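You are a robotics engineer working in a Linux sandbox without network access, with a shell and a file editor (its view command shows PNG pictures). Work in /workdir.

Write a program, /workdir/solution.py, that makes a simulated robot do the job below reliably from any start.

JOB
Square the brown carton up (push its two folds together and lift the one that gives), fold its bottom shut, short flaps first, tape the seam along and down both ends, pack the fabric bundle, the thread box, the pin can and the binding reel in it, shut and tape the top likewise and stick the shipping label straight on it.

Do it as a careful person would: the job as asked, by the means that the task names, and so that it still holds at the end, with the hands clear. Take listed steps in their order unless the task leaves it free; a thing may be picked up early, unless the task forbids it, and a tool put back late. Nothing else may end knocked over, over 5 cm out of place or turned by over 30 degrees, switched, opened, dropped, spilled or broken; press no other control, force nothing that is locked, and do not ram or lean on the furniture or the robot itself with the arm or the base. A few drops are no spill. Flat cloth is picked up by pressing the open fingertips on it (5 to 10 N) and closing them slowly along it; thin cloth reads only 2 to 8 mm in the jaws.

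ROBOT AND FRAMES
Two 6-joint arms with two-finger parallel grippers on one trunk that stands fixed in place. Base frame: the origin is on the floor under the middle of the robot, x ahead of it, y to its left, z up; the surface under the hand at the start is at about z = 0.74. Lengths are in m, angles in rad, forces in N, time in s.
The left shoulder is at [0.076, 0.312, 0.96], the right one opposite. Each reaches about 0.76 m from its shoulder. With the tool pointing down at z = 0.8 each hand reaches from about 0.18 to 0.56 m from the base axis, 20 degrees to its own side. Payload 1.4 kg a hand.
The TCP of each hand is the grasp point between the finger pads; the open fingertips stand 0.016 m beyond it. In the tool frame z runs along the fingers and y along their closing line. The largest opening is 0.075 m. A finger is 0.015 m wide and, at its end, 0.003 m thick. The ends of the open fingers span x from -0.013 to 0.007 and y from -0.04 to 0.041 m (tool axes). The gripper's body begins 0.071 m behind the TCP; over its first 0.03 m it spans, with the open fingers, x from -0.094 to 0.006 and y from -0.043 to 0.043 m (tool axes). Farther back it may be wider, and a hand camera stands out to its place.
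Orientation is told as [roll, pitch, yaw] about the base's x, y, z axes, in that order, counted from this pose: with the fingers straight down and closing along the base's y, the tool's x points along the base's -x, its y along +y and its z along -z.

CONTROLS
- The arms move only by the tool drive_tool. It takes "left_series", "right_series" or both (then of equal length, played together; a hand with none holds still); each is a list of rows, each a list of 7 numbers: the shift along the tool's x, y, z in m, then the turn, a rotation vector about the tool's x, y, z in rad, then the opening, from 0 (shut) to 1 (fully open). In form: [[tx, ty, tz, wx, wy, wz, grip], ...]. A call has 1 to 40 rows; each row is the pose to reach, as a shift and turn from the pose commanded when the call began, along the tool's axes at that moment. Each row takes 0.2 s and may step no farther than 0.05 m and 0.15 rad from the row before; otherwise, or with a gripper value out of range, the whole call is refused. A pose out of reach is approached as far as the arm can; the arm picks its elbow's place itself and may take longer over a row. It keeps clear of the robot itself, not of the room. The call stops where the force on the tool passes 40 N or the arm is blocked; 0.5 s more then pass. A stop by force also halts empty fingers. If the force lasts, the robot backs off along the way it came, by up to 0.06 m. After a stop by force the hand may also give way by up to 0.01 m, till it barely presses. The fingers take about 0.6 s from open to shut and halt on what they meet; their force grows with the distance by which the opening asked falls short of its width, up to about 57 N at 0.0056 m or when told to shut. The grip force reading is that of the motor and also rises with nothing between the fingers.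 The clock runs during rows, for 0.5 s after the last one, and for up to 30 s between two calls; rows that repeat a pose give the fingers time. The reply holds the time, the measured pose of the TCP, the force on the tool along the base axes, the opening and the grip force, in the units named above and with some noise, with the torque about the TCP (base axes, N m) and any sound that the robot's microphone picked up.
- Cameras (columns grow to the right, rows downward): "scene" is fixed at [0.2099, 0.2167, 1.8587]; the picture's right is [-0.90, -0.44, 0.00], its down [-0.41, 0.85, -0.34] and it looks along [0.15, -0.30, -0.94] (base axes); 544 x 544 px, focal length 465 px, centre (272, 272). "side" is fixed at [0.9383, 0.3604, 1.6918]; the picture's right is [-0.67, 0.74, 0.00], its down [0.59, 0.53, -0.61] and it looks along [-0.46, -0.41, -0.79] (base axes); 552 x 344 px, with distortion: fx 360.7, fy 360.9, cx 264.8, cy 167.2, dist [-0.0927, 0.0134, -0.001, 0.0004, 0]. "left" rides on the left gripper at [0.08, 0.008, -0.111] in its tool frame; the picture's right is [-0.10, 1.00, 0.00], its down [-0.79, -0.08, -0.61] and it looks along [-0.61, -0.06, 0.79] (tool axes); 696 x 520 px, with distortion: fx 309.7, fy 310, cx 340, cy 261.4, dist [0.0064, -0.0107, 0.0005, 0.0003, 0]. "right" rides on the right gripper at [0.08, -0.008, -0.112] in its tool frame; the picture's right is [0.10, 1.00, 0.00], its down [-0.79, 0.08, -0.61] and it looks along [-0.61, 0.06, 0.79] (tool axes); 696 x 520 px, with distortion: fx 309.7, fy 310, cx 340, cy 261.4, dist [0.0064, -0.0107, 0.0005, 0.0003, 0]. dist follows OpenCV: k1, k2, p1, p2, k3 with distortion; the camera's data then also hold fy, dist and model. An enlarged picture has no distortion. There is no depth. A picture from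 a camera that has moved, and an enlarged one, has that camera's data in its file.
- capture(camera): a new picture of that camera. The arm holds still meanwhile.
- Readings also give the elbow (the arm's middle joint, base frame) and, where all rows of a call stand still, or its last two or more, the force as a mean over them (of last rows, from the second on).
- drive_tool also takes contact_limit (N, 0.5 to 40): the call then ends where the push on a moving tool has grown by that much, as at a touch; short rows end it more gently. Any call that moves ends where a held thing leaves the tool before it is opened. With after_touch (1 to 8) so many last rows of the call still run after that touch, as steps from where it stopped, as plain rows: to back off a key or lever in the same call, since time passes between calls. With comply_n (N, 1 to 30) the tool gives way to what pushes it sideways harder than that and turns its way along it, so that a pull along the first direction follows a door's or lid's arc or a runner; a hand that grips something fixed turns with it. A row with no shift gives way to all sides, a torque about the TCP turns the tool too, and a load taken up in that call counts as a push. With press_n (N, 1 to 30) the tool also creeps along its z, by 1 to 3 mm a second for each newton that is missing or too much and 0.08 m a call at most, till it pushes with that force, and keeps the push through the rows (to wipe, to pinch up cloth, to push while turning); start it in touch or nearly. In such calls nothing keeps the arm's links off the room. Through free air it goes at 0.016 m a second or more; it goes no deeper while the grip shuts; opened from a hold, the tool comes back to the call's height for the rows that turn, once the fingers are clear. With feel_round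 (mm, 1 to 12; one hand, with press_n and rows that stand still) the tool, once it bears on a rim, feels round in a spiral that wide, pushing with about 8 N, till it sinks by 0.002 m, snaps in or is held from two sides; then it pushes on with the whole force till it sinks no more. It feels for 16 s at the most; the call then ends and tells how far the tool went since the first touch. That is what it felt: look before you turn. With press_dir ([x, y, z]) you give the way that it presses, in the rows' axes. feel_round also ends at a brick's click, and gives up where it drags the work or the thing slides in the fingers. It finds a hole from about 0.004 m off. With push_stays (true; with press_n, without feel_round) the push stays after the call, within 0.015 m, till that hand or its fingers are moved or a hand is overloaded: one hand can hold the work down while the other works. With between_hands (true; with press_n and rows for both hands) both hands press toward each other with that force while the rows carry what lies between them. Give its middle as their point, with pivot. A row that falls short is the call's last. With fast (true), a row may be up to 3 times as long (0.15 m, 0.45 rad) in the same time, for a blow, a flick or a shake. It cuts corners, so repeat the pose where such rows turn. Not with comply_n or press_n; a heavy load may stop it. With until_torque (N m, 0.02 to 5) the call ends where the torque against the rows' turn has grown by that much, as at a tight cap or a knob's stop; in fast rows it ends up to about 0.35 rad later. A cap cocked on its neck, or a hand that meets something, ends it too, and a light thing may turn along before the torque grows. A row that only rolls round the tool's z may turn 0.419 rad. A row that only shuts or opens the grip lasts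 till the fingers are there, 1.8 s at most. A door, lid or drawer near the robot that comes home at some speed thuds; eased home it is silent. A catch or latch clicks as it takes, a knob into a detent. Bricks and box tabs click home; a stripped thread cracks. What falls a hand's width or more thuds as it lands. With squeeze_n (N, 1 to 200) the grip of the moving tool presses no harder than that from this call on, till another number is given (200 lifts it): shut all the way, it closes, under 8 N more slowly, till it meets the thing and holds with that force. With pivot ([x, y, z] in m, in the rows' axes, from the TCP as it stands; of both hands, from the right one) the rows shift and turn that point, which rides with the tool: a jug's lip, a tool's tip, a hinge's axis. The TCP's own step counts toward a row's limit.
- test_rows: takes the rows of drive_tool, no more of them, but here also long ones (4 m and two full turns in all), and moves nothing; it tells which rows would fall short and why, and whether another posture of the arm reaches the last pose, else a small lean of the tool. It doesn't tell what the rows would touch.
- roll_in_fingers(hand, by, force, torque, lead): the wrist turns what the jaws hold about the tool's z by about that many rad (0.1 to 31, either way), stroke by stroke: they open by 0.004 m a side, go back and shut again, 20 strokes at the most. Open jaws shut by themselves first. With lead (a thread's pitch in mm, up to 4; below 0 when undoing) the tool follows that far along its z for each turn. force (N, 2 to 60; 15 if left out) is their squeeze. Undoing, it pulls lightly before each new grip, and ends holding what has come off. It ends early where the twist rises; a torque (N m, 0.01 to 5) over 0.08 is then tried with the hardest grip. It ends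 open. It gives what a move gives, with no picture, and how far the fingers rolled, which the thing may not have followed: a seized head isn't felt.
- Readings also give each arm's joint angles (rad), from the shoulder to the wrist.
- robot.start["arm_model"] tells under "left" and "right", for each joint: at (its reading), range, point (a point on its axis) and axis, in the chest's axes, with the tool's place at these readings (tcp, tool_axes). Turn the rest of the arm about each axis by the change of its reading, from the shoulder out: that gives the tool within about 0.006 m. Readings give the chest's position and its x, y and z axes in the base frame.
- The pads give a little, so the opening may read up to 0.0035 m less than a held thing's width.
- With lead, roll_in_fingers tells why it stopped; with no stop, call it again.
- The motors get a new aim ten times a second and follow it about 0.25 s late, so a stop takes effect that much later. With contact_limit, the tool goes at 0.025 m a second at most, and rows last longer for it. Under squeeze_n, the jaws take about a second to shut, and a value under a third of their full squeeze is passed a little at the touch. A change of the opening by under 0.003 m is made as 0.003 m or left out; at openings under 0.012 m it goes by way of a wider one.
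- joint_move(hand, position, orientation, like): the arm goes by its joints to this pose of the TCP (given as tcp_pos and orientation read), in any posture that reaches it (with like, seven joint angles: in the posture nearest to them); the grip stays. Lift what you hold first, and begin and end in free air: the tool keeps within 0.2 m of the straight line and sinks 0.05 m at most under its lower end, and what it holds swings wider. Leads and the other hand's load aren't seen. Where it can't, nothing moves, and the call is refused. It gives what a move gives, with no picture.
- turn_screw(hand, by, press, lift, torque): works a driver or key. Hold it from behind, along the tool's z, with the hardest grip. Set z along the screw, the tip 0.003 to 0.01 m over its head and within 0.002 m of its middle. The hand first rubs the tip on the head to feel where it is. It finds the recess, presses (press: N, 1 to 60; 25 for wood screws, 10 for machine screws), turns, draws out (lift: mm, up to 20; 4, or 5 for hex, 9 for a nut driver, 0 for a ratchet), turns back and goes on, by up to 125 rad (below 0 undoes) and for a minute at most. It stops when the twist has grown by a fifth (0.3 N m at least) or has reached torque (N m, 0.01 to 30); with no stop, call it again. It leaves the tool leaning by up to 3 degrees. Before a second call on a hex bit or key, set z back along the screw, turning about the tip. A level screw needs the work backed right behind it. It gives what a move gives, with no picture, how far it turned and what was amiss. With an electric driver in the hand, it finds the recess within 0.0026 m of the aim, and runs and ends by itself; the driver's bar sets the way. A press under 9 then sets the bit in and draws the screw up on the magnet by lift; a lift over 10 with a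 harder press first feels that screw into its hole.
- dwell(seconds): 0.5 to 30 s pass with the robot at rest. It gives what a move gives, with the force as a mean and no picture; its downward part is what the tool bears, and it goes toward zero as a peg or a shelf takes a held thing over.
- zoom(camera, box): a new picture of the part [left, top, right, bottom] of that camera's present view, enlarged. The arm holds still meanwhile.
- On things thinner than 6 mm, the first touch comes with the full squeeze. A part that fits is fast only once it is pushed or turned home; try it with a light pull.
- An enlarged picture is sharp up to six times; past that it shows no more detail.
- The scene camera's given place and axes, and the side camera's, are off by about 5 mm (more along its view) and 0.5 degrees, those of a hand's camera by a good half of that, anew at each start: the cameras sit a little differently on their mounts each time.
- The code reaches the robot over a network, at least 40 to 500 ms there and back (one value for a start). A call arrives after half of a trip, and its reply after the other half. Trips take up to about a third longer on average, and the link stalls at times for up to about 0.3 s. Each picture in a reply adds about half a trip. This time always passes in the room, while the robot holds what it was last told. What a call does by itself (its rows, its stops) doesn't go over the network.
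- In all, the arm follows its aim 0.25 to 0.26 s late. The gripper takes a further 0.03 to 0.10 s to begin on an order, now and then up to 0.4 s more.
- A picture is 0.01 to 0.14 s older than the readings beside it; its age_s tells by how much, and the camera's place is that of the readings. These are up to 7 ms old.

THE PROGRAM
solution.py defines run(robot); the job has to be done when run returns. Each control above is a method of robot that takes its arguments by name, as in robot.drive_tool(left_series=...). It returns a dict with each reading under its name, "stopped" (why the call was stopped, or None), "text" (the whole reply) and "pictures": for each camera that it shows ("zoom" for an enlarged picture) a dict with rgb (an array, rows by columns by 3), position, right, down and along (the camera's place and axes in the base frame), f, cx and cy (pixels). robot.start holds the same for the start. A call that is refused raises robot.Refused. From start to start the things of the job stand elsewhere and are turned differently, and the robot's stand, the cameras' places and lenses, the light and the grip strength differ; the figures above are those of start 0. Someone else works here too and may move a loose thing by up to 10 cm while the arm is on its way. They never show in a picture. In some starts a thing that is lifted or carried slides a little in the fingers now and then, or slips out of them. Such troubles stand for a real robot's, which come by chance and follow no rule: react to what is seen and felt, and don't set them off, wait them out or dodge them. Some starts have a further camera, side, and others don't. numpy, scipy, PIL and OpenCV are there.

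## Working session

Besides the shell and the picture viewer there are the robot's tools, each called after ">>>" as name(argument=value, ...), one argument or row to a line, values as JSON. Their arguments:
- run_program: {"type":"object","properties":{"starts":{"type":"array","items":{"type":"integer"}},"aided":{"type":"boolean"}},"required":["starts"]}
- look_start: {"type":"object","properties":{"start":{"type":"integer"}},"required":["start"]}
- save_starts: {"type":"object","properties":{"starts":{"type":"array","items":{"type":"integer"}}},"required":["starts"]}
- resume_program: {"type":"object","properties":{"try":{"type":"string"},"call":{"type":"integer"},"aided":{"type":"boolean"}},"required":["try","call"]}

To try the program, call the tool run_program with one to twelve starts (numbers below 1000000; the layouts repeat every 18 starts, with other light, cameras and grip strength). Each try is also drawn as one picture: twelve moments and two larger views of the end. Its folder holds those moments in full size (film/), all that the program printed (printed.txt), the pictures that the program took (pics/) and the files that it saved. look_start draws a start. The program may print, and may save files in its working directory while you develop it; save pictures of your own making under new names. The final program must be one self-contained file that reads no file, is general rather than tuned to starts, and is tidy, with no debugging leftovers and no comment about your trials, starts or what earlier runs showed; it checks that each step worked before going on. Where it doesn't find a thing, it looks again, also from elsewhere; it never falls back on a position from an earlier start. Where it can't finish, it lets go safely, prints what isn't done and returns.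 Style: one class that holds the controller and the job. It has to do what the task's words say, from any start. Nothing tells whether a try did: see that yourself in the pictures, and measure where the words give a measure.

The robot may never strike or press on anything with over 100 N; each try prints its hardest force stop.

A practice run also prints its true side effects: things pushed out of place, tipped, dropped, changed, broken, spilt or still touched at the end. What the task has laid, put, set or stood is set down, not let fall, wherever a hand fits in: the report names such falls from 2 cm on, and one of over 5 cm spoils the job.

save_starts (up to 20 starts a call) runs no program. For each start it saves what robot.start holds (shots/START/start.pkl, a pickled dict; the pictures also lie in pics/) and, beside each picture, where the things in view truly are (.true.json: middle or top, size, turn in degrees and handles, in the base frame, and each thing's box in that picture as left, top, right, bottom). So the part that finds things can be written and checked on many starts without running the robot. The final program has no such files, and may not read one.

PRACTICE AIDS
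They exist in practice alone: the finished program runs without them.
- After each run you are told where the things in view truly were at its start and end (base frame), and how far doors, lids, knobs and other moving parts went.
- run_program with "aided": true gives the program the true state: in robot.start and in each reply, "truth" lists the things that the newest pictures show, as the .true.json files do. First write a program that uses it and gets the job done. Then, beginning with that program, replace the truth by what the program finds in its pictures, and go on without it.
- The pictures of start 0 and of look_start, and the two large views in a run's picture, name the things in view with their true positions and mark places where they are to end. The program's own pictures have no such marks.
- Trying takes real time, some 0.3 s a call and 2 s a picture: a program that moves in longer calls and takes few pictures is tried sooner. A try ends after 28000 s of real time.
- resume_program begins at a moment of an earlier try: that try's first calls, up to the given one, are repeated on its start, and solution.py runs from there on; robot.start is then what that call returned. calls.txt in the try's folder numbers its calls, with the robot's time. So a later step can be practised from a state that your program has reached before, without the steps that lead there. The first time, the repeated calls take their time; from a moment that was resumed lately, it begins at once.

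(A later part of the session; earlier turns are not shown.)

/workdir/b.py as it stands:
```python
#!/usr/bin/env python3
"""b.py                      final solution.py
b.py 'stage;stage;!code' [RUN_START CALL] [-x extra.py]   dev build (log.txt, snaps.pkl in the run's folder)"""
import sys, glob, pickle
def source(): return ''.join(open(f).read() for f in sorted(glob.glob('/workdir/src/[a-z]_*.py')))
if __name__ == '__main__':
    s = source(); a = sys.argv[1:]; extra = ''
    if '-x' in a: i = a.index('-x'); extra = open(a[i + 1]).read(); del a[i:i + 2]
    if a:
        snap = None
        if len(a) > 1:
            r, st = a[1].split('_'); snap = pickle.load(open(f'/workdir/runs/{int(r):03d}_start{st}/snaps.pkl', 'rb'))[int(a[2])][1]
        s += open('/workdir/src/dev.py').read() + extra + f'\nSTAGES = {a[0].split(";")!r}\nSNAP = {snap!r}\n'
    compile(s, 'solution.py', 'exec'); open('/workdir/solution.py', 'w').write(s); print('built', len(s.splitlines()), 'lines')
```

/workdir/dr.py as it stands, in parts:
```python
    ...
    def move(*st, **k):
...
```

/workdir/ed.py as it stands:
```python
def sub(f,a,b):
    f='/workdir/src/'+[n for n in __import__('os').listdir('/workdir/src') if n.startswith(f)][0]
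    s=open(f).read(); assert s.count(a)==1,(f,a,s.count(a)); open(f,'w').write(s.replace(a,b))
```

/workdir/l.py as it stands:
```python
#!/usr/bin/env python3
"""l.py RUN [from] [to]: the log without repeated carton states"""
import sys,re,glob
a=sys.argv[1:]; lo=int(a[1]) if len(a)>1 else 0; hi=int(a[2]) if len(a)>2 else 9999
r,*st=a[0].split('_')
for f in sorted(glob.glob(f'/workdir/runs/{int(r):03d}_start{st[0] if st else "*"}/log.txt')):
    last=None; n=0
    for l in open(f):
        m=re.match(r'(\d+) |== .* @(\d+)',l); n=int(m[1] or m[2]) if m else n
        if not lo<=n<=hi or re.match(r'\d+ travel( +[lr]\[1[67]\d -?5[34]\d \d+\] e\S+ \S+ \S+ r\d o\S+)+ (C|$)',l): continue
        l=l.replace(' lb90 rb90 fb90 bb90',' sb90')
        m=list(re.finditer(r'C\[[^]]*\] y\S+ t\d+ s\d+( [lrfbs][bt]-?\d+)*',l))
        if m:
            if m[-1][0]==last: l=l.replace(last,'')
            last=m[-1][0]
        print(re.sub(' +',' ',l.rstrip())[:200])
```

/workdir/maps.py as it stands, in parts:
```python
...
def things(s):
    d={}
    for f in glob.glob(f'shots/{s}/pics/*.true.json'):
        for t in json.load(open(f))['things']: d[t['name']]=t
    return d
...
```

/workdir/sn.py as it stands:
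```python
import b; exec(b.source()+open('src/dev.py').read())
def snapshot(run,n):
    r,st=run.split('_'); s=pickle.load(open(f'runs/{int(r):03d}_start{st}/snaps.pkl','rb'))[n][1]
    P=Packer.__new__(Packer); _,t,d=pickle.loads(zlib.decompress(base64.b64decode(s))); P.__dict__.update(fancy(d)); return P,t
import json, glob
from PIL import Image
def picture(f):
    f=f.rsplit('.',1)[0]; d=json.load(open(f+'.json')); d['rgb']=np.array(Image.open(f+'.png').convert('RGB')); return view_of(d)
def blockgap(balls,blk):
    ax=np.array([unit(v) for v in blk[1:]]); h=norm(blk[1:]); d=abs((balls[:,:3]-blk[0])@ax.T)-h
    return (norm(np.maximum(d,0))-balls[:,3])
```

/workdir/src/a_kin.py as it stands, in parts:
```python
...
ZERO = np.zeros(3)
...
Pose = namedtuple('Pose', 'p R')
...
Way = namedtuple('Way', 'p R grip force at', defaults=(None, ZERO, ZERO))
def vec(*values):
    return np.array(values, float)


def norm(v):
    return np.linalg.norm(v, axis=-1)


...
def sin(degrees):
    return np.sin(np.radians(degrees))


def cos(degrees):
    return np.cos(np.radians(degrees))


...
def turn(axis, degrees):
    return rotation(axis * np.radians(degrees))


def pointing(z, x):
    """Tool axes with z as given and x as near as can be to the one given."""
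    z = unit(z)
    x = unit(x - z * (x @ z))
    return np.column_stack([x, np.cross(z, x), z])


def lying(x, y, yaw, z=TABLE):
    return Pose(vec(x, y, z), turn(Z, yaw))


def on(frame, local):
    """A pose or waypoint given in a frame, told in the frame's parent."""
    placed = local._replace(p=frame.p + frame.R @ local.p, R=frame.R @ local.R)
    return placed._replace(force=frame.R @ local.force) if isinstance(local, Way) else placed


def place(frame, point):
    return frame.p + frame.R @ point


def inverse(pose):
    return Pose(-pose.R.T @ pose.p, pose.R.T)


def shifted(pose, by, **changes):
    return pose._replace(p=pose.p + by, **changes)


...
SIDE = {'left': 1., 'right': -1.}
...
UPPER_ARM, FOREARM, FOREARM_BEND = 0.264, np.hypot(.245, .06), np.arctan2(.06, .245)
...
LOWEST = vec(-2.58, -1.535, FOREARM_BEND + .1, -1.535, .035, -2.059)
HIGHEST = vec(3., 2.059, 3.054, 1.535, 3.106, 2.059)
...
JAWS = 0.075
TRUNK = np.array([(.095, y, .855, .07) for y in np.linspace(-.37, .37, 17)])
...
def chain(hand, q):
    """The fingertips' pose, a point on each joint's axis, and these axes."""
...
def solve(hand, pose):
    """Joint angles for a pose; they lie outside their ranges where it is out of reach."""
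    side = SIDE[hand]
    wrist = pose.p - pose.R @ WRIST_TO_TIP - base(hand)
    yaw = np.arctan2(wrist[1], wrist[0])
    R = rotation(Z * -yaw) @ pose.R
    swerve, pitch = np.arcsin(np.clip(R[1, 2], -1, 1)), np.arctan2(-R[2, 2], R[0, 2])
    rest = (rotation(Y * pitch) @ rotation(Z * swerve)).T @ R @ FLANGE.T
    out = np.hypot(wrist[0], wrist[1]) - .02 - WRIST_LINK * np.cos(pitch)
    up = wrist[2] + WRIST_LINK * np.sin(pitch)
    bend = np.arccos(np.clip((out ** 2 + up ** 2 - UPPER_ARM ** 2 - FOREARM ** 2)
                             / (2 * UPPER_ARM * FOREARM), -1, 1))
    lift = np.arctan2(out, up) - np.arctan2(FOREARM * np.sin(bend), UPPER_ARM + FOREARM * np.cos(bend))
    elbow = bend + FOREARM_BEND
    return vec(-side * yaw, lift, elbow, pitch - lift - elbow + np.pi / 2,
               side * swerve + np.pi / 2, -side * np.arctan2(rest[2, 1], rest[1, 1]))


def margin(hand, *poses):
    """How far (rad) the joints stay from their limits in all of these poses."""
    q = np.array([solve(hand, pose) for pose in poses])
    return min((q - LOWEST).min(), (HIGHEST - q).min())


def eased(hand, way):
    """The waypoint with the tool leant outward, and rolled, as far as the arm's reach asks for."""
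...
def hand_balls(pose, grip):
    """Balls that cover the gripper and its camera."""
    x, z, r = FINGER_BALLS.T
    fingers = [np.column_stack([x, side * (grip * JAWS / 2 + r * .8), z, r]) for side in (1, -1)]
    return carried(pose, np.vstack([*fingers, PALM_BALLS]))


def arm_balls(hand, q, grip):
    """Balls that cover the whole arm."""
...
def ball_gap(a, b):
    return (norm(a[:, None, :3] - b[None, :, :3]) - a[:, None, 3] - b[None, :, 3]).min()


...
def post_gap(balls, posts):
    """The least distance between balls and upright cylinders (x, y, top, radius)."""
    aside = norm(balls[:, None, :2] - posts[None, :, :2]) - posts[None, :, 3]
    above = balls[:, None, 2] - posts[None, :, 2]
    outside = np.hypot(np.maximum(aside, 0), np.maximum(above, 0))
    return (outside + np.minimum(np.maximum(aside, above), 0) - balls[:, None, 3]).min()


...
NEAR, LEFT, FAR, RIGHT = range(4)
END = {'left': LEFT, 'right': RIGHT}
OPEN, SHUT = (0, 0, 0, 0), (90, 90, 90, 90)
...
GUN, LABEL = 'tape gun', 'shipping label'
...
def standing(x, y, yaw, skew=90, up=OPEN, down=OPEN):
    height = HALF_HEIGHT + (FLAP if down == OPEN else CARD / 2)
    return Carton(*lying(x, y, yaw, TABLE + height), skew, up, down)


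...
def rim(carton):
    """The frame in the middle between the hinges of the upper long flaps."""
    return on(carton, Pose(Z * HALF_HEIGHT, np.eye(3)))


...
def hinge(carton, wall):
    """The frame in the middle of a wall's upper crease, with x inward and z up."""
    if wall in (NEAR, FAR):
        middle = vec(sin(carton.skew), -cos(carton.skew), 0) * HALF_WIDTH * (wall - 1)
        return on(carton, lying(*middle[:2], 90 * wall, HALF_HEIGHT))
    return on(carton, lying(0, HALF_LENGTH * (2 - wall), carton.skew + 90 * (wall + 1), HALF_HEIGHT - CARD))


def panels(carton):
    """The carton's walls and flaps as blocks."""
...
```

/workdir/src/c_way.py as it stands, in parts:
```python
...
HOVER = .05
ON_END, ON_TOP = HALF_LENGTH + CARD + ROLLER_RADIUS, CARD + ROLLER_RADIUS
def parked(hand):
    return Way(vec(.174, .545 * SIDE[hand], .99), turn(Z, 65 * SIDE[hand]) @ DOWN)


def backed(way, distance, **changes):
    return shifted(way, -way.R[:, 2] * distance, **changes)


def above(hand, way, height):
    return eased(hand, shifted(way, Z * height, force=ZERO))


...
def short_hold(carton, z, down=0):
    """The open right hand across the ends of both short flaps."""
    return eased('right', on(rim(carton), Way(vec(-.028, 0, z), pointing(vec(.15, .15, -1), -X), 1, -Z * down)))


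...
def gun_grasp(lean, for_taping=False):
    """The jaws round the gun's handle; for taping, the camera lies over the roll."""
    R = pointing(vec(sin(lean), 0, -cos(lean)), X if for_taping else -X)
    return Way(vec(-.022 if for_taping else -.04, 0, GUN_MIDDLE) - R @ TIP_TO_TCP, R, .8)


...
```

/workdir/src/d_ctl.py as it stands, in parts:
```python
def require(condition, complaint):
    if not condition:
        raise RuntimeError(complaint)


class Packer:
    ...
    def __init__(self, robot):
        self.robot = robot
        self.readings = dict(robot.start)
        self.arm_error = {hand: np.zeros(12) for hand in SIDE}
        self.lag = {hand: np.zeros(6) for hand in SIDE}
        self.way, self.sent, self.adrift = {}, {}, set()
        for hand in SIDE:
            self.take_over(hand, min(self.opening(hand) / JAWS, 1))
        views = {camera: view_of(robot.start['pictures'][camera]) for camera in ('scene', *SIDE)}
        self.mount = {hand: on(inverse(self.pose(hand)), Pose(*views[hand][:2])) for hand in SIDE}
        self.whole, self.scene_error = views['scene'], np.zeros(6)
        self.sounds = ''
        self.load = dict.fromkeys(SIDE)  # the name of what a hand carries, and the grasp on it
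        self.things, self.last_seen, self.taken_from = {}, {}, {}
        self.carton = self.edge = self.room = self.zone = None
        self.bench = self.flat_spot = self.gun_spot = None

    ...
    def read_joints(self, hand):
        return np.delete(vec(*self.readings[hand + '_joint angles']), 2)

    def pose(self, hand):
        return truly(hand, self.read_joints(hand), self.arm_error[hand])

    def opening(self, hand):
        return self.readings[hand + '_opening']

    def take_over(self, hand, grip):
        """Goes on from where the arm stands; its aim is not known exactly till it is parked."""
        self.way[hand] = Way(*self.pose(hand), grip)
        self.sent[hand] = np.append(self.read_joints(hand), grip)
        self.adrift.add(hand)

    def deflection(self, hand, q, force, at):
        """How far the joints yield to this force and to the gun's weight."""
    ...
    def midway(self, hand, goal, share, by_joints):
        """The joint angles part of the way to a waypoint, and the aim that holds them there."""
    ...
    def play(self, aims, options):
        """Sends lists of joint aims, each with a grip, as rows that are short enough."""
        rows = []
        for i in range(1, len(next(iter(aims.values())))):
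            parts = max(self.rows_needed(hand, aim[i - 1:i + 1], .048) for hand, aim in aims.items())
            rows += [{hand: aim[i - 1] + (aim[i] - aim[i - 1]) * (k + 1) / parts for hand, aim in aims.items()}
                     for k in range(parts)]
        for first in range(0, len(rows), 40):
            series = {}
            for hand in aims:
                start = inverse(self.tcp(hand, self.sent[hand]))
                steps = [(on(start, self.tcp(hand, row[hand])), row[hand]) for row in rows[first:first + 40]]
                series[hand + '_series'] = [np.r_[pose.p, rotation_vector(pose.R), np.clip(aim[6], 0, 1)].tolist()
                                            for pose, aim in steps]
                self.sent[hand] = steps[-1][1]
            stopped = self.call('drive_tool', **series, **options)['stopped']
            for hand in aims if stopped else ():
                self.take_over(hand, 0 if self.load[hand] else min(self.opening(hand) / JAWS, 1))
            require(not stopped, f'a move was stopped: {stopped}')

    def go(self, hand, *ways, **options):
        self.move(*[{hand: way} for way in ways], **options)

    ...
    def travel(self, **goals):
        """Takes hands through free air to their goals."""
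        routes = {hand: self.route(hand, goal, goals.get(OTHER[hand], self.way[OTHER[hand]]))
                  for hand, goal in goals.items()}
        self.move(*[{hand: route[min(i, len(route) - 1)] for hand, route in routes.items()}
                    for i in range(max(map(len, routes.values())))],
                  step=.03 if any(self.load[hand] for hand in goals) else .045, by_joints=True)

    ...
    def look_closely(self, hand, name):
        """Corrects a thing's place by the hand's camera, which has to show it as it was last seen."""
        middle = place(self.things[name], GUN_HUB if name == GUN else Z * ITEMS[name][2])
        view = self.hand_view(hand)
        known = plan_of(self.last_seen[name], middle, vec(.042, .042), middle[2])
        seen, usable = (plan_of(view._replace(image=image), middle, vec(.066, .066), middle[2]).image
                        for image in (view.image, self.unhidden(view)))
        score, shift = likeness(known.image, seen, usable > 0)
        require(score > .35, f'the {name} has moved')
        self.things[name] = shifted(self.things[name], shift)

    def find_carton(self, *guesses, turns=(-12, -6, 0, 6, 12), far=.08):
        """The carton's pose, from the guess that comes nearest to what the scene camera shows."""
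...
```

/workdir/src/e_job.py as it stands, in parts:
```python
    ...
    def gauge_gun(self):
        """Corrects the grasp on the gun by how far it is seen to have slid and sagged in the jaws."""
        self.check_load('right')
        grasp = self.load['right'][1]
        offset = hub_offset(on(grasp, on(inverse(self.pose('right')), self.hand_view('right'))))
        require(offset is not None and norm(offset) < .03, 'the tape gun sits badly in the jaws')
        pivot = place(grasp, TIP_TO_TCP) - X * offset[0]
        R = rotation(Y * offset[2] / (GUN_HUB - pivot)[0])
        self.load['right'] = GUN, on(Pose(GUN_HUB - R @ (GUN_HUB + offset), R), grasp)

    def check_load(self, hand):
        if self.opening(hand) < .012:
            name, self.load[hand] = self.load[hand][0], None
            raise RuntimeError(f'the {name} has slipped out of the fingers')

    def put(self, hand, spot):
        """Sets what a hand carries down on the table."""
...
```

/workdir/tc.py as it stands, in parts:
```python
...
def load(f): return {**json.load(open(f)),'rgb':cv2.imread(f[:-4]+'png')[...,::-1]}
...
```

```bash
cd /workdir && ./l.py 77_2 | grep -n "" | sed -n '/SEEN tape gun/,$p' | tail -32 | cut -c1-220; ./l.py 77_9 96 117 | cut -c1-170
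```

```text
92:98 SEEN pin can [603 -380] y90 true [600 -389 753] y46.0 t0
93:98 SEEN binding reel [413 -351] y0 true [410 -359 757] y-60.0 t0
94:98 SEEN tape gun [665 -254] y14 true [658 -268 769] y12.0 t0
95: ZONE flat [480 -10] bench [455 -20] edge [0.392 0.07 ]
96: SPOT tape gun [480 -440] -110 4s
97:99 SEEN tape gun [665 -256] y12 true [658 -268 769] y12.0 t0
98: SPOT tape gun [480 -440] -110 3s
99:100 travel r[578 -288 777] e[-26 -1 -27] r6 o60.0
100:101 like 0.55 [16 12 0]
101:FAILED RuntimeError('a pose is out of reach of the right hand')
102:102 let_go r[578 -290 773] e[0 -1 -3] r0 o74.8
103:103 let_go r[541 -292 802] e[-28 -1 -34] r7 o74.8
104:105 SEEN C[512 13 746] y15.6 s2.0 up(0, 0, 0, 0) fit 0.86 true 0s
105:== make_room @105
106:109 SEEN fabric bundle [493 392] y104 true [493 390 756] y104.0 t0
107:109 SEEN thread box [567 279] y75 true [567 275 755] y-106.0 t0
108:109 SEEN pin can [602 -380] y117 true [600 -389 753] y46.0 t0
109:109 SEEN binding reel [413 -351] y0 true [410 -359 757] y-60.0 t0
110:109 SEEN tape gun [665 -254] y14 true [658 -268 769] y12.0 t0
111: ZONE flat [480 -10] bench [455 -20] edge [0.392 0.07 ]
112: SPOT tape gun [480 -440] -110 4s
113:110 SEEN tape gun [665 -256] y12 true [658 -268 769] y12.0 t0
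114: SPOT tape gun [480 -440] -110 4s
115:111 travel r[576 -284 773] e[-28 3 -31] r7 o58.8
116:112 like 0.40 [12 8 0]
117:FAILED RuntimeError('a pose is out of reach of the right hand')
118:113 let_go r[577 -284 774] e[1 -1 1] r0 o74.2
119:114 let_go r[542 -288 803] e[-25 -1 -30] r7 o74.2
120:== !e1(self) @115
121:116 travel l[482 198 809] e[2 0 -1] r1 o75.0
122:120 travel r[511 -163 808] e[-1 -1 1] r1 o74.2
123:== end @123
96 push l[485 56 755] e[5 -6 12] r2 o38.1 r[486 -299 741] e[0 1 1] r1 o0.0 C[489 -114 746] y1 t0 s2
97 push l[482 19 769] e[2 -43 26] r9 o38.1 r[486 -294 741] e[0 5 1] r1 o0.0 C[489 -113 746] y1 t0 s2
FAILED RuntimeError('the fingers are not on the folds')
98 let_go r[486 -289 742] e[-1 5 2] r1 o15.4 C[490 -75 746] y0 t0 s2
99 let_go r[479 -293 797] e[-1 3 -3] r1 o15.4
100 let_go l[484 18 771] e[2 -1 2] r1 o52.9
101 let_go l[479 40 824] e[-1 1 -2] r0 o52.9
103 SEEN C[484 -77 746] y-0.0 s2.0 up(0, 0, 0, 0) fit 0.82 true 0s
== open_carton @103
104 SEEN C[484 -77 746] y-0.0 s2.0 up(0, 0, 0, 0) fit 0.82 true 0s
105 travel l[485 43 782] e[1 -1 -1] r0 o0.0 r[481 -198 783] e[-2 -1 1] r0 o0.0
106 drag l[483 3 753] e[3 3 1] r0 o0.0 r[481 -235 754] e[1 5 2] r1 o0.0 C[490 -109 746] y1 t0 s2
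107 drag l[480 0 782] e[0 0 -1] r0 o0.0 r[476 -241 779] e[-4 -1 -3] r1 o0.0 C[488 -110 746] y1 t0 s2
108 travel l[321 532 971] e[147 -13 -19] r50 o0.0 r[175 -546 1000] e[1 -1 10] r2 o0.0
110 SEEN C[482 -111 746] y0.7 s2.0 up(0, 0, 0, 0) fit 0.83 true 0s
111 travel l[479 81 778] e[-1 -1 -1] r0 o38.1 r[484 -299 778] e[0 2 -2] r1 o0.0
112 open_carton l[479 80 742] e[-1 -2 19] r1 o37.8 r[485 -299 740] e[0 2 15] r1 o0.0
113 push l[481 71 748] e[1 9 4] r1 o38.1 r[484 -297 740] e[0 2 0] r1 o0.0 C[489 -113 747] y1 t0 s2
114 push l[481 69 748] e[0 6 5] r1 o38.1 r[484 -294 740] e[-1 5 0] r1 o0.0 C[488 -113 747] y1 t0 s2
115 push l[477 68 764] e[-3 6 -10] r2 o38.1 r[484 -294 740] e[-1 5 0] r1 o0.0 C[487 -113 754] y1 t3 s2
116 push l[477 64 795] e[-3 7 -8] r1 o38.1 r[484 -292 741] e[-1 8 1] r2 o0.0 C[487 -114 770] y1 t8 s2
117 push l[477 58 823] e[-3 7 -11] r2 o38.1 r[484 -290 741] e[0 9 1] r2 o0.0 C[487 -116 784] y1 t13 s2
```

```bash
cd /workdir && export OMP_NUM_THREADS=1 && python3 - <<'E'
from sn import *
s=pickle.load(open('shots/2/start.pkl','rb'))
m=s['arm_model']['right']
print({k:(v if k!='joints' else [(j.get('range')) for j in v]) for k,v in m.items() if k=='joints'} or m.keys())
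P,t=snapshot('77_2',105)
print(P.arm_error['right'].round(3))
g=on(lying(.665,-.256,12),lying(-.03,-.018,0,0))
for lean in (15,25):
    w=shifted(on(g,gun_grasp(lean)),Z*.05); P.way['right']=w
    q,aim=P.midway('right',w,1,False); print(lean,solve('right',w),q,aim,w.p)
    print(post_gap(arm_balls('right',q,.8),TRUNK), chain('right',q)[1])
E
ls runs/077_start2/pics | tail -12
```

```text
dict_keys(['at', 'range', 'point', 'axis', 'slides', 'tcp', 'tool_axes'])
[-0.005 -0.004  0.004 -0.039 -0.011 -0.008 -0.009  0.003  0.002 -0.002  0.001  0.002]
15 [ 0.022  1.235  0.514  1.135  1.522 -0.181] [ 0.014  1.372  0.24   1.273  1.521 -0.189] [ 0.019  1.376  0.236  1.311  1.532 -0.181] [ 0.604 -0.287  0.804]
0.09899701495389898 [[ 0.06  -0.3    0.96 ]
 [ 0.08  -0.3    0.96 ]
 [ 0.339 -0.296  1.012]
 [ 0.586 -0.293  1.062]
 [ 0.605 -0.292  0.991]
 [ 0.605 -0.292  0.991]]
25 [ 0.011  0.948  1.097  0.668  1.487 -0.18 ] [ 0.003  0.981  1.036  0.696  1.484 -0.188] [ 0.007  0.985  1.032  0.735  1.495 -0.18 ] [ 0.607 -0.287  0.804]
0.14046436083009878 [[ 0.06  -0.3    0.96 ]
 [ 0.08  -0.3    0.96 ]
 [ 0.299 -0.299  1.107]
 [ 0.546 -0.299  1.055]
 [ 0.577 -0.299  0.988]
 [ 0.577 -0.299  0.988]]
132_zoom.json
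132_zoom.png
135_right.json
135_right.png
142_left.json
142_left.png
143_zoom.json
143_zoom.png
147_right.json
147_right.png
148_zoom.json
148_zoom.png
```

```bash
cd /workdir && for r in 062_start1 077_start7 077_start15 077_start9; do grep -B1 " push " runs/$r/log.txt | cut -c1-125 | sed 's/ r[0-9]* o[0-9.]*//g' | head -9; echo; done
```

```text
87 open_carton  l[490 204 742] e[-1 -1 19] r[479 -176 738] e[-1 2 13] C[489 7 746] y-2 t0 s2  
88 push  l[488 194 745] e[-2 8 1] r[479 -174 739] e[-1 1 -1] C[489 4 746] y-2 t0 s2  
89 push  l[488 191 745] e[-2 5 2] r[478 -172 739] e[-2 3 -1] C[489 4 746] y-2 t0 s2  
90 push  l[488 190 767] e[-2 5 -6] r[479 -171 739] e[-2 5 -1] C[489 4 757] y-2 t3 s2  
91 push  l[488 185 797] e[-1 4 -7] r[478 -169 739] e[-2 7 -1] C[489 4 772] y-2 t8 s2  
92 push  l[490 178 830] e[1 4 -3] r[479 -168 739] e[-1 8 -1] C[490 1 789] y-3 t14 s2  
93 push  l[489 137 880] e[0 -28 17] r[479 -167 739] e[-1 9 -1] C[489 -21 816] y-3 t43 s45  

134 open_carton  l[479 207 742] e[-6 -1 18] r[483 -173 738] e[-2 2 13] C[495 14 746] y0 t0 s2  
135 push  l[483 196 744] e[-2 7 1] r[482 -171 738] e[-3 2 -2] C[496 13 746] y0 t0 s2  
136 push  l[482 193 744] e[-3 4 2] r[482 -168 739] e[-3 5 -1] C[495 12 746] y0 t0 s2  
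137 push  l[479 192 763] e[-6 4 -10] r[483 -167 739] e[-3 6 -1] C[495 13 755] y0 t3 s2  
138 push  l[480 188 794] e[-5 4 -9] r[482 -165 739] e[-3 8 -1] C[495 12 771] y0 t8 s2  
139 push  l[481 170 833] e[-4 -8 0] r[483 -163 740] e[-2 9 0] C[496 3 791] y0 t26 s28  

107 open_carton  l[429 91 737] e[-2 -1 14] r[444 -288 741] e[-1 3 16] C[444 -102 746] y2 t0 s2  
108 push  l[434 79 744] e[2 5 5] r[444 -287 741] e[-1 1 1] C[445 -107 747] y2 t1 s2  
109 push  l[434 76 744] e[2 3 6] r[444 -284 741] e[-1 4 1] C[444 -107 747] y2 t1 s2  
110 push  l[431 75 763] e[-1 3 -6] r[444 -283 741] e[-1 4 1] C[443 -107 755] y2 t3 s2  
111 push  l[432 71 793] e[-1 3 -6] r[443 -282 741] e[-1 6 1] C[443 -108 770] y2 t8 s2  
112 push  l[432 65 821] e[0 3 -7] r[444 -281 742] e[-1 7 2] C[444 -110 785] y2 t13 s2  
113 push  l[436 32 868] e[3 -21 10] r[444 -281 742] e[0 7 2] C[446 -127 810] y2 t39 s41  

95 open_carton  l[476 79 742] e[-3 -1 19] r[486 -300 740] e[0 2 15] C[488 -111 746] y1 t0 s2  
96 push  l[485 56 755] e[5 -6 12] r[486 -299 741] e[0 1 1] C[489 -114 746] y1 t0 s2  
97 push  l[482 19 769] e[2 -43 26] r[486 -294 741] e[0 5 1] C[489 -113 746] y1 t0 s2  
--
112 open_carton  l[479 80 742] e[-1 -2 19] r[485 -299 740] e[0 2 15] C[488 -110 746] y1 t0 s2  
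113 push  l[481 71 748] e[1 9 4] r[484 -297 740] e[0 2 0] C[489 -113 747] y1 t0 s2  
114 push  l[481 69 748] e[0 6 5] r[484 -294 740] e[-1 5 0] C[488 -113 747] y1 t0 s2  
115 push  l[477 68 764] e[-3 6 -10] r[484 -294 740] e[-1 5 0] C[487 -113 754] y1 t3 s2  
116 push  l[477 64 795] e[-3 7 -8] r[484 -292 741] e[-1 8 1] C[487 -114 770] y1 t8 s2  
```

```bash
cd /workdir && grep -h -A2 " like " runs/07[037]*/log.txt runs/062*/log.txt | grep -E "like|grip" | sed 's/C\[.*//; s/ grip *[lr]\[[^]]*\] e\[[^]]*\] r[0-9]*//' | awk '{printf "%s | ", $0} END {print ""}' | sed 's/  */ /g'; sed -n 305,320p src/b_vis.py
```

```text
221 like 0.86 [-4 0 0] | 223 o52.9 | 233 like 0.86 [-2 4 0] | 235 o45.4 | 246 like 0.58 [-6 -4 0] | 248 o50.3 | 222 like 0.85 [-6 0 0] | 224 o52.9 | 234 like 0.83 [-4 2 0] | 236 o45.1 | 246 like 0.59 [-6 -4 0] | 248 o50.3 | 258 like 0.52 [-8 -6 0] | 260 o53.4 | 302 like 0.68 [-8 -6 0] | 304 o21.8 | 76 like 0.86 [4 2 0] | 78 o52.8 | 89 like 0.64 [-2 0 0] | 91 o21.7 | 64 like 0.90 [-2 18 0] | 66 o0.0 | 77 like 0.84 [-2 -6 0] | 79 o50.6 | 90 like 0.56 [16 14 0] | 101 like 0.55 [16 12 0] | 112 like 0.40 [12 8 0] | 64 like 0.88 [-2 0 0] | 66 o50.4 | 77 like 0.94 [-6 -2 0] | 79 o54.2 | 97 like 0.52 [-10 -6 0] | 99 o21.8 | 117 like 0.52 [-8 -8 0] | 119 o21.8 | 203 like 0.72 [2 -2 0] | 205 o21.8 | 228 like 0.71 [2 -2 0] | 230 o21.8 | 261 like 0.72 [0 -2 0] | 263 o21.8 | 293 like 0.72 [0 -2 0] | 295 o21.8 | 64 like 0.59 [-4 -4 0] | 66 o50.7 | 77 like 0.64 [4 0 0] | 79 o21.8 | 175 like 0.72 [-6 -2 0] | 177 o21.8 | 208 like 0.68 [-2 0 0] | 210 o21.8 | 220 like 0.72 [-6 -2 0] | 222 o21.8 | 238 like 0.68 [-6 -2 0] | 240 o21.8 | 259 like 0.70 [-6 -4 0] | 261 o21.8 | 57 like 0.71 | 59 o54.1 | 69 like 0.79 | 71 o21.8 | 
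def likeness(known, seen, usable):
    """The best correlation of a plan's image with a larger one, and the shift that gives it."""
    known, seen = (cv2.GaussianBlur(image, (0, 0), 1.5) for image in (known, seen))
    size, spare = len(known), len(seen) - len(known)
    scores = [(0, 0, 0)]
    for i, j in itertools.product(range(0, spare + 1, 2), repeat=2):
        mask = usable[i:i + size, j:j + size]
        if mask.mean() > .2:
            a, b = known[mask], seen[i:i + size, j:j + size][mask]
            a, b = (a - a.mean(0)).ravel(), (b - b.mean(0)).ravel()
            scores.append((a @ b / (norm(a) * norm(b) + 1e-6), i, j))
    score, i, j = max(scores)
    return score * (0 < i < spare and 0 < j < spare), vec(i - spare / 2, j - spare / 2, 0) / 1000


def hub_offset(view):
```

```bash
cd /workdir && export OMP_NUM_THREADS=1 && python3 - <<'E'
from ed import sub
# reach near full stretch
sub('a',"""                             / (2 * UPPER_ARM * FOREARM), -1, 1))""","""                             / (2 * UPPER_ARM * FOREARM), -1, np.cos(.09)))""")
sub('a','''"""How far (rad) the joints stay from their limits in all of these poses."""''','''"""How far (rad) the joints stay from their limits in these poses; a straight elbow needs more."""''')
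sub('a',"return min((q - LOWEST).min(), (HIGHEST - q).min())","return min(((q - LOWEST) * vec(1, 1, .3, 1, 1, 1)).min(), (HIGHEST - q).min())")
# stops
sub('d',"""        self.way, self.sent, self.adrift = {}, {}, set()
        for hand in SIDE:
            self.take_over(hand, min(self.opening(hand) / JAWS, 1))
""","""        self.load = dict.fromkeys(SIDE)  # the name of what a hand carries, and the grasp on it
        self.way, self.sent, self.adrift = {}, {}, set()
        self.take_over()
""")
sub('d',"""        self.load = dict.fromkeys(SIDE)  # the name of what a hand carries, and the grasp on it
        self.things""","        self.things")
sub('d','''    def take_over(self, hand, grip):
        """Goes on from where the arm stands; its aim is not known exactly till it is parked."""
        self.way[hand] = Way(*self.pose(hand), grip)
        self.sent[hand] = np.append(self.read_joints(hand), grip)
        self.adrift.add(hand)
''','''    def take_over(self):
        """Goes on from where the arms stand; their aims are not known exactly till they are parked."""
        for hand in SIDE:
            q, grip = self.read_joints(hand), 0 if self.load[hand] else min(self.opening(hand) / JAWS, 1)
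            self.way[hand] = Way(*self.pose(hand), grip)
            self.sent[hand] = np.append(q + self.deflection(hand, q, ZERO, ZERO), grip)
            self.adrift.add(hand)
''')
sub('d','''            for hand in aims if stopped else ():
                self.take_over(hand, 0 if self.load[hand] else min(self.opening(hand) / JAWS, 1))
            require(not stopped, f'a move was stopped: {stopped}')
''','''            lost = [hand for hand, load in self.load.items() if load and load[0] != LABEL and self.opening(hand) < .012]
            self.load.update(dict.fromkeys(lost))
            if stopped or lost:
                self.take_over()
                raise RuntimeError('a thing has slipped out of the jaws' if lost else f'a move was {stopped}')
''')
sub('e','''    def check_load(self, hand):
        if self.opening(hand) < .012:
            name, self.load[hand] = self.load[hand][0], None
            raise RuntimeError(f'the {name} has slipped out of the fingers')

''','')
s=open('src/e_job.py').read()
import re
s=re.sub(r" +self\.check_load\(.*\)\n","",s); open('src/e_job.py','w').write(s)
# looking closely
sub('d','''        self.things[name] = shifted(self.things[name], shift)
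''','''        self.things[name] = shifted(self.things[name], shift)
        return norm(shift)
''')
print(open('src/d_ctl.py').read().count('check_load'))
E
sed -n '/def look_closely/,/return norm/p' src/d_ctl.py
```

```text
0
    def look_closely(self, hand, name):
        """Corrects a thing's place by the hand's camera, which has to show it as it was last seen."""
        middle = place(self.things[name], GUN_HUB if name == GUN else Z * ITEMS[name][2])
        view = self.hand_view(hand)
        known = plan_of(self.last_seen[name], middle, vec(.042, .042), middle[2])
        seen, usable = (plan_of(view._replace(image=image), middle, vec(.066, .066), middle[2]).image
                        for image in (view.image, self.unhidden(view)))
        score, shift = likeness(known.image, seen, usable > 0)
        require(score > .35, f'the {name} has moved')
        self.things[name] = shifted(self.things[name], shift)
        return norm(shift)
```

```bash
cd /workdir && export OMP_NUM_THREADS=1 && python3 - <<'E'
from ed import sub
sub('d','''            lost = [hand for hand, load in self.load.items() if load and load[0] != LABEL and self.opening(hand) < .012]
            self.load.update(dict.fromkeys(lost))
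            if stopped or lost:
                self.take_over()
                raise RuntimeError('a thing has slipped out of the jaws' if lost else f'a move was {stopped}')
''','''            if stopped:
                self.take_over()
                break
        lost = [hand for hand, load in self.load.items() if load and load[0] != LABEL and self.opening(hand) < .012]
        self.load.update(dict.fromkeys(lost))
        require(not lost, 'a thing has slipped out of the jaws')
        require(not stopped, f'a move was {stopped}')
''')
sub('d','''        self.things[name] = shifted(self.things[name], shift)
''','''        self.things[name], self.last_seen[name] = shifted(self.things[name], shift), shifted(self.last_seen[name], shift)
''')
sub('d','''"""Corrects a thing's place by the hand's camera, which has to show it as it was last seen."""''','''"""Corrects a thing's place by the hand's camera, and tells by how much."""''')
sub('e','''        self.travel(**{hand: shifted(on(self.things[name], grasp), Z * HOVER)})
        self.look_closely(hand, name)
''','''        for _ in range(3):
            self.travel(**{hand: shifted(on(self.things[name], grasp), Z * HOVER)})
            if self.look_closely(hand, name) < .009:
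                break
''')
sub('e',"floor + lift + .001","floor + lift - .004")
# short hold
sub('e',"short_hold(self.carton, -.018, 4), step=.01)","short_hold(self.carton, -.013, 3), step=.01)")
sub('e',"""        self.go('right', short_hold(self.carton, .03), shifted(short_hold(self.carton, .1), -Y * .02))
""","""        self.grip(['right'], .1)
        self.go('right', *[shifted(short_hold(self.carton, z), Y * y, grip=.1) for y, z in ((0, .03), (-.02, .1))])
""")
sub('c','''def short_push(hand, carton, angle, push=0, gap=0):
    """Fingertips on the outer face of a short flap that is folded in by this angle."""
    flap = on(hinge(carton, END[hand]), Pose(ZERO, turn(Y, angle)))
    lean = np.interp(angle, (75, 120, 140), (30, 20, 8))
    way = on(flap, Way(vec(-.006 - gap, -.02 * SIDE[hand], .055), np.eye(3), .02, X * push))
    return way._replace(R=carton.R @ pointing(vec(.25 * cos(lean), -SIDE[hand] * sin(lean), -cos(lean)), -X))
''','''def flap_push(carton, wall, along, R, angle, push=0, gap=0):
    """Fingertips on the outer face of an upper flap that is folded in by this angle."""
    flap = on(hinge(carton, wall), Pose(ZERO, turn(Y, angle)))
    return on(flap, Way(vec(-.006 - gap, along, .055), flap.R.T @ carton.R @ R, .02, X * push))


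def short_push(hand, carton, angle, *push_and_gap):
    lean = np.interp(angle, (75, 120, 140), (30, 20, 8))
    R = pointing(vec(.25 * cos(lean), -SIDE[hand] * sin(lean), -cos(lean)), -X)
    return flap_push(carton, END[hand], -.02 * SIDE[hand], R, angle, *push_and_gap)


def long_push(hand, carton, angle, *push_and_gap):
    if hand == 'left':
        return flap_push(carton, FAR, -.02, pointing(vec(-.85, -1.1, -1), Y), angle, *push_and_gap)
    return flap_push(carton, NEAR, .02, pointing(vec(.8, 0, -1), -X), angle, *push_and_gap)
''')
sub('e',"self.travel(**{hand: short_push(hand, carton, 0, gap=.025) for hand in SIDE})","self.travel(**{hand: pushes(0, gap=.025)(hand) for hand in SIDE})")
sub('e','''    def roll(self, *points):''','''    def press_long_flaps(self):
        """Pushes both long flaps level at once, so that they stay low enough for one hand to span them."""
        def pushes(*angle_push_and_gap):
            return {hand: long_push(hand, self.carton, *angle_push_and_gap) for hand in SIDE}

        self.travel(**pushes(18, 0, .015))
        self.move(pushes(25), pushes(50, 2), pushes(70, 5), pushes(91, 7), step=.008)
        self.move(pushes(65, 1), pushes(45), pushes(30, 0, .015), step=.012)
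        self.carton = self.carton._replace(up=(47, 85, 47, 85))
        self.find_carton(self.carton)

    def roll(self, *points):''')
sub('e',"(self.fold_near_flap,)]","(self.fold_near_flap,), (self.press_long_flaps,)]")
sub('e','''        return place(on(inverse(rim(self.carton)), self.pose('right')), self.way['right'].at)
''','''        roller, goal = (place(pose, self.way['right'].at) for pose in (self.pose('right'), self.way['right']))
        require(norm(roller - goal) < .045, 'the tape gun is held up')
        return place(inverse(rim(self.carton)), roller)
''')
sub('e',"require(abs(z - ON_TOP) < .02, 'the roller is not on the seam')","require(abs(z - ON_TOP) < .014, 'the roller is not on the seam')")
sub('e','''        for hand in ('right', 'left'):
            way = Way(*self.pose(hand))
            if norm(way.p - parked(hand).p) > .05:
                if not self.load[hand]:
                    self.go(hand, way._replace(grip=min(self.opening(hand) / JAWS + .2, 1)))
                self.go(hand, above(hand, way, .05) if self.load[hand] else eased(hand, backed(way, .06)))
''','''        busy = [hand for hand in ('right', 'left') if norm(self.pose(hand).p - parked(hand).p) > .05]
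        if busy:
            self.move({hand: Way(*self.pose(hand), None if self.load[hand] else min(self.opening(hand) / JAWS + .2, 1))
                       for hand in busy})
        for hand in busy:
            way = self.way[hand]
            self.go(hand, above(hand, way, .05) if self.load[hand] else eased(hand, backed(way, .06)))
''')
E
grep -h "ROLLER" runs/073*/log.txt runs/066*/log.txt | sed 's/C\[.*ROLLER/R/; s/  */ /g' | cut -c1-80 | head -14; time Q=-q python3 dr.py '!job(self,"make_room")' 9
```

```text
310 roll r[556 -98 775] e[-2 0 -3] r1 o21.8 R [-1 -116 -53]
311 roll r[554 -97 817] e[-3 -1 -8] r1 o21.8 R [-3 -115 -12]
312 roll r[525 -73 841] e[-33 23 -2] r6 o21.8 R [-3 -77 12]
313 roll r[479 -37 839] e[-3 -3 -5] r1 o21.8 R [-4 -19 11]
318 roll r[402 31 846] e[1 -3 2] r1 o21.8 R [-2 84 17]
319 roll r[373 54 826] e[-3 -1 -6] r1 o21.8 R [-2 121 -3]
320 roll r[378 47 814] e[0 -7 -3] r1 o21.8 R [-5 112 -15]
321 roll r[377 48 768] e[0 -6 -1] r1 o21.8 R [-5 113 -61]
322 roll r[385 54 780] e[10 -1 13] r3 o21.8 R [5 112 -49]
323 roll r[351 72 772] e[-3 -1 -1] r0 o21.8 R [-2 149 -56]
166 roll r[556 -94 851] e[-2 -1 -4] r1 o21.8 R [-2 -117 -54]
167 roll r[554 -95 890] e[-4 -5 -12] r2 o21.8 R [-6 -117 -16]
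168 roll r[550 -82 918] e[-8 9 4] r2 o21.8 R [2 -105 12]
169 roll r[481 -32 916] e[-2 -2 -5] r1 o21.8 R [-2 -20 11]
9: 1057s open_carton/push margin left j6 0.005; end_tape/roll arms 0.017
real	0m21.948s
user	0m21.831s
sys	0m0.114s
```

```bash
cd /workdir && export OMP_NUM_THREADS=1 && python3 - <<'E'
from ed import sub
sub('e',"norm(roller - goal) < .045","norm(roller - goal) < .06")
from sn import *
for down in (OPEN,SHUT):
  for a in (25,40,60,90):
    c=standing(.455,-.04,51,90,(a,85,a,85),down); o=[]
    B={}
    for h in SIDE:
        w=long_push(h,c,a); b=hand_balls(w,.02); B[h]=arm_balls(h,solve(h,w),.02)
        g=np.min([blockgap(b,k) for k in panels(c)],0); g[[0,8]]=1
        o+=[h,round(g.min()*1000),int(g.argmin()),round(margin(h,w),2)]
    print(a,*o,round(ball_gap(*B.values()),3))
E
Q=-q python3 dr.py '!job(self,"make_room")'
```

```text
25 left 9 9 0.34 right 12 1 0.46 0.112
40 left 12 9 0.35 right 15 1 0.45 0.088
60 left 13 1 0.37 right 17 1 0.45 0.06
90 left 4 1 0.4 right 12 1 0.46 0.04
25 left 9 9 0.39 right 12 1 0.53 0.112
40 left 12 9 0.4 right 15 1 0.52 0.088
60 left 13 1 0.42 right 17 1 0.51 0.06
90 left 4 1 0.43 right 12 1 0.51 0.04
0: 1037s end_tape/roll arms 0.017; fetch/pick feeder left 0.010
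1: 998s end_tape/roll arms 0.018; fetch/pick feeder left 0.005
2: 1067s end_tape/roll arms 0.018
3: 1091s stand_up/travel trunk left 0.007; end_tape/roll arms 0.016
4: 1001s end_tape/roll arms 0.018
5: 1016s end_tape/roll arms 0.018
6: 1017s stand_up/travel margin right j3 0.033; end_tape/roll arms 0.018
7: 1048s end_tape/roll arms 0.018
8: 1021s end_tape/roll arms 0.018
9: 1057s open_carton/push margin left j6 0.005; end_tape/roll arms 0.017
10: 1046s end_tape/roll arms 0.018
11: 1034s end_tape/roll arms 0.018
12: 1036s end_tape/roll arms 0.018
13: 1017s end_tape/roll arms 0.018; fetch/pick feeder left 0.005
14: 1037s end_tape/roll arms 0.018
15: 1073s relocate/pick feeder left 0.011; pick/grip feeder left 0.011; end_tape/roll arms 0.016; stand_up/travel margin right j3 0.035
16: 1030s end_tape/roll arms 0.018
17: 1023s end_tape/roll arms 0.018; stand_up/travel margin left j3 0.035
```

```bash
cd /workdir && cat x3.py; python3 b.py '!job(self);!e1(self)' -x x3.py
```

```text
def side_look(self,hand,target,az,dist=.25,el=25):
    best=None
    for roll in range(-180,180,20):
      for e in (el,el+10,el+20):
        for a in (az,az-15,az+15,az-30,az+30):
            sight=turn(Z,a)@vec(cos(e),0,-sin(e)); C=pointing(sight,-Y)@turn(Z,roll)@turn(X,-14)
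            w=on(Pose(target-sight*dist,C),inverse(self.mount[hand])); w=Way(*w,1)
            if margin(hand,w)>.1:
                B=arm_balls(hand,solve(hand,w),1); o=OTHER[hand]
                if post_gap(B,self.posts())>.03 and (B[:,2]-B[:,3]).min()>TABLE+.02 and ball_gap(B,self.balls(o,solve(o,self.way[o]),1))>.05:
                    c=abs(a-az)/2+e
                    if not best or c<best[0]: best=(c,w)
    if best: self.travel(**{hand:best[1]}); look(self,hand,target,.09)
    else: log('no look')
def e1(self):
    c=self.carton
    side_look(self,'left',place(c,Y*.105),-80); self.park()
    side_look(self,'right',place(c,-Y*.105),80); self.park()
_roll=Packer.roll
def roll(self,*pts):
    if self.carton.down==SHUT and len(pts)==1 and abs(pts[0][3])>5 and pts[0][2] in (0,55):
        p=pts[0]
        for z in np.linspace(-.05 if p[2]==0 else -.012,p[1],7)[1:-1]: _roll(self,(p[0],z,*p[2:]))
    return _roll(self,*pts)
Packer.roll=roll
built 1912 lines
```

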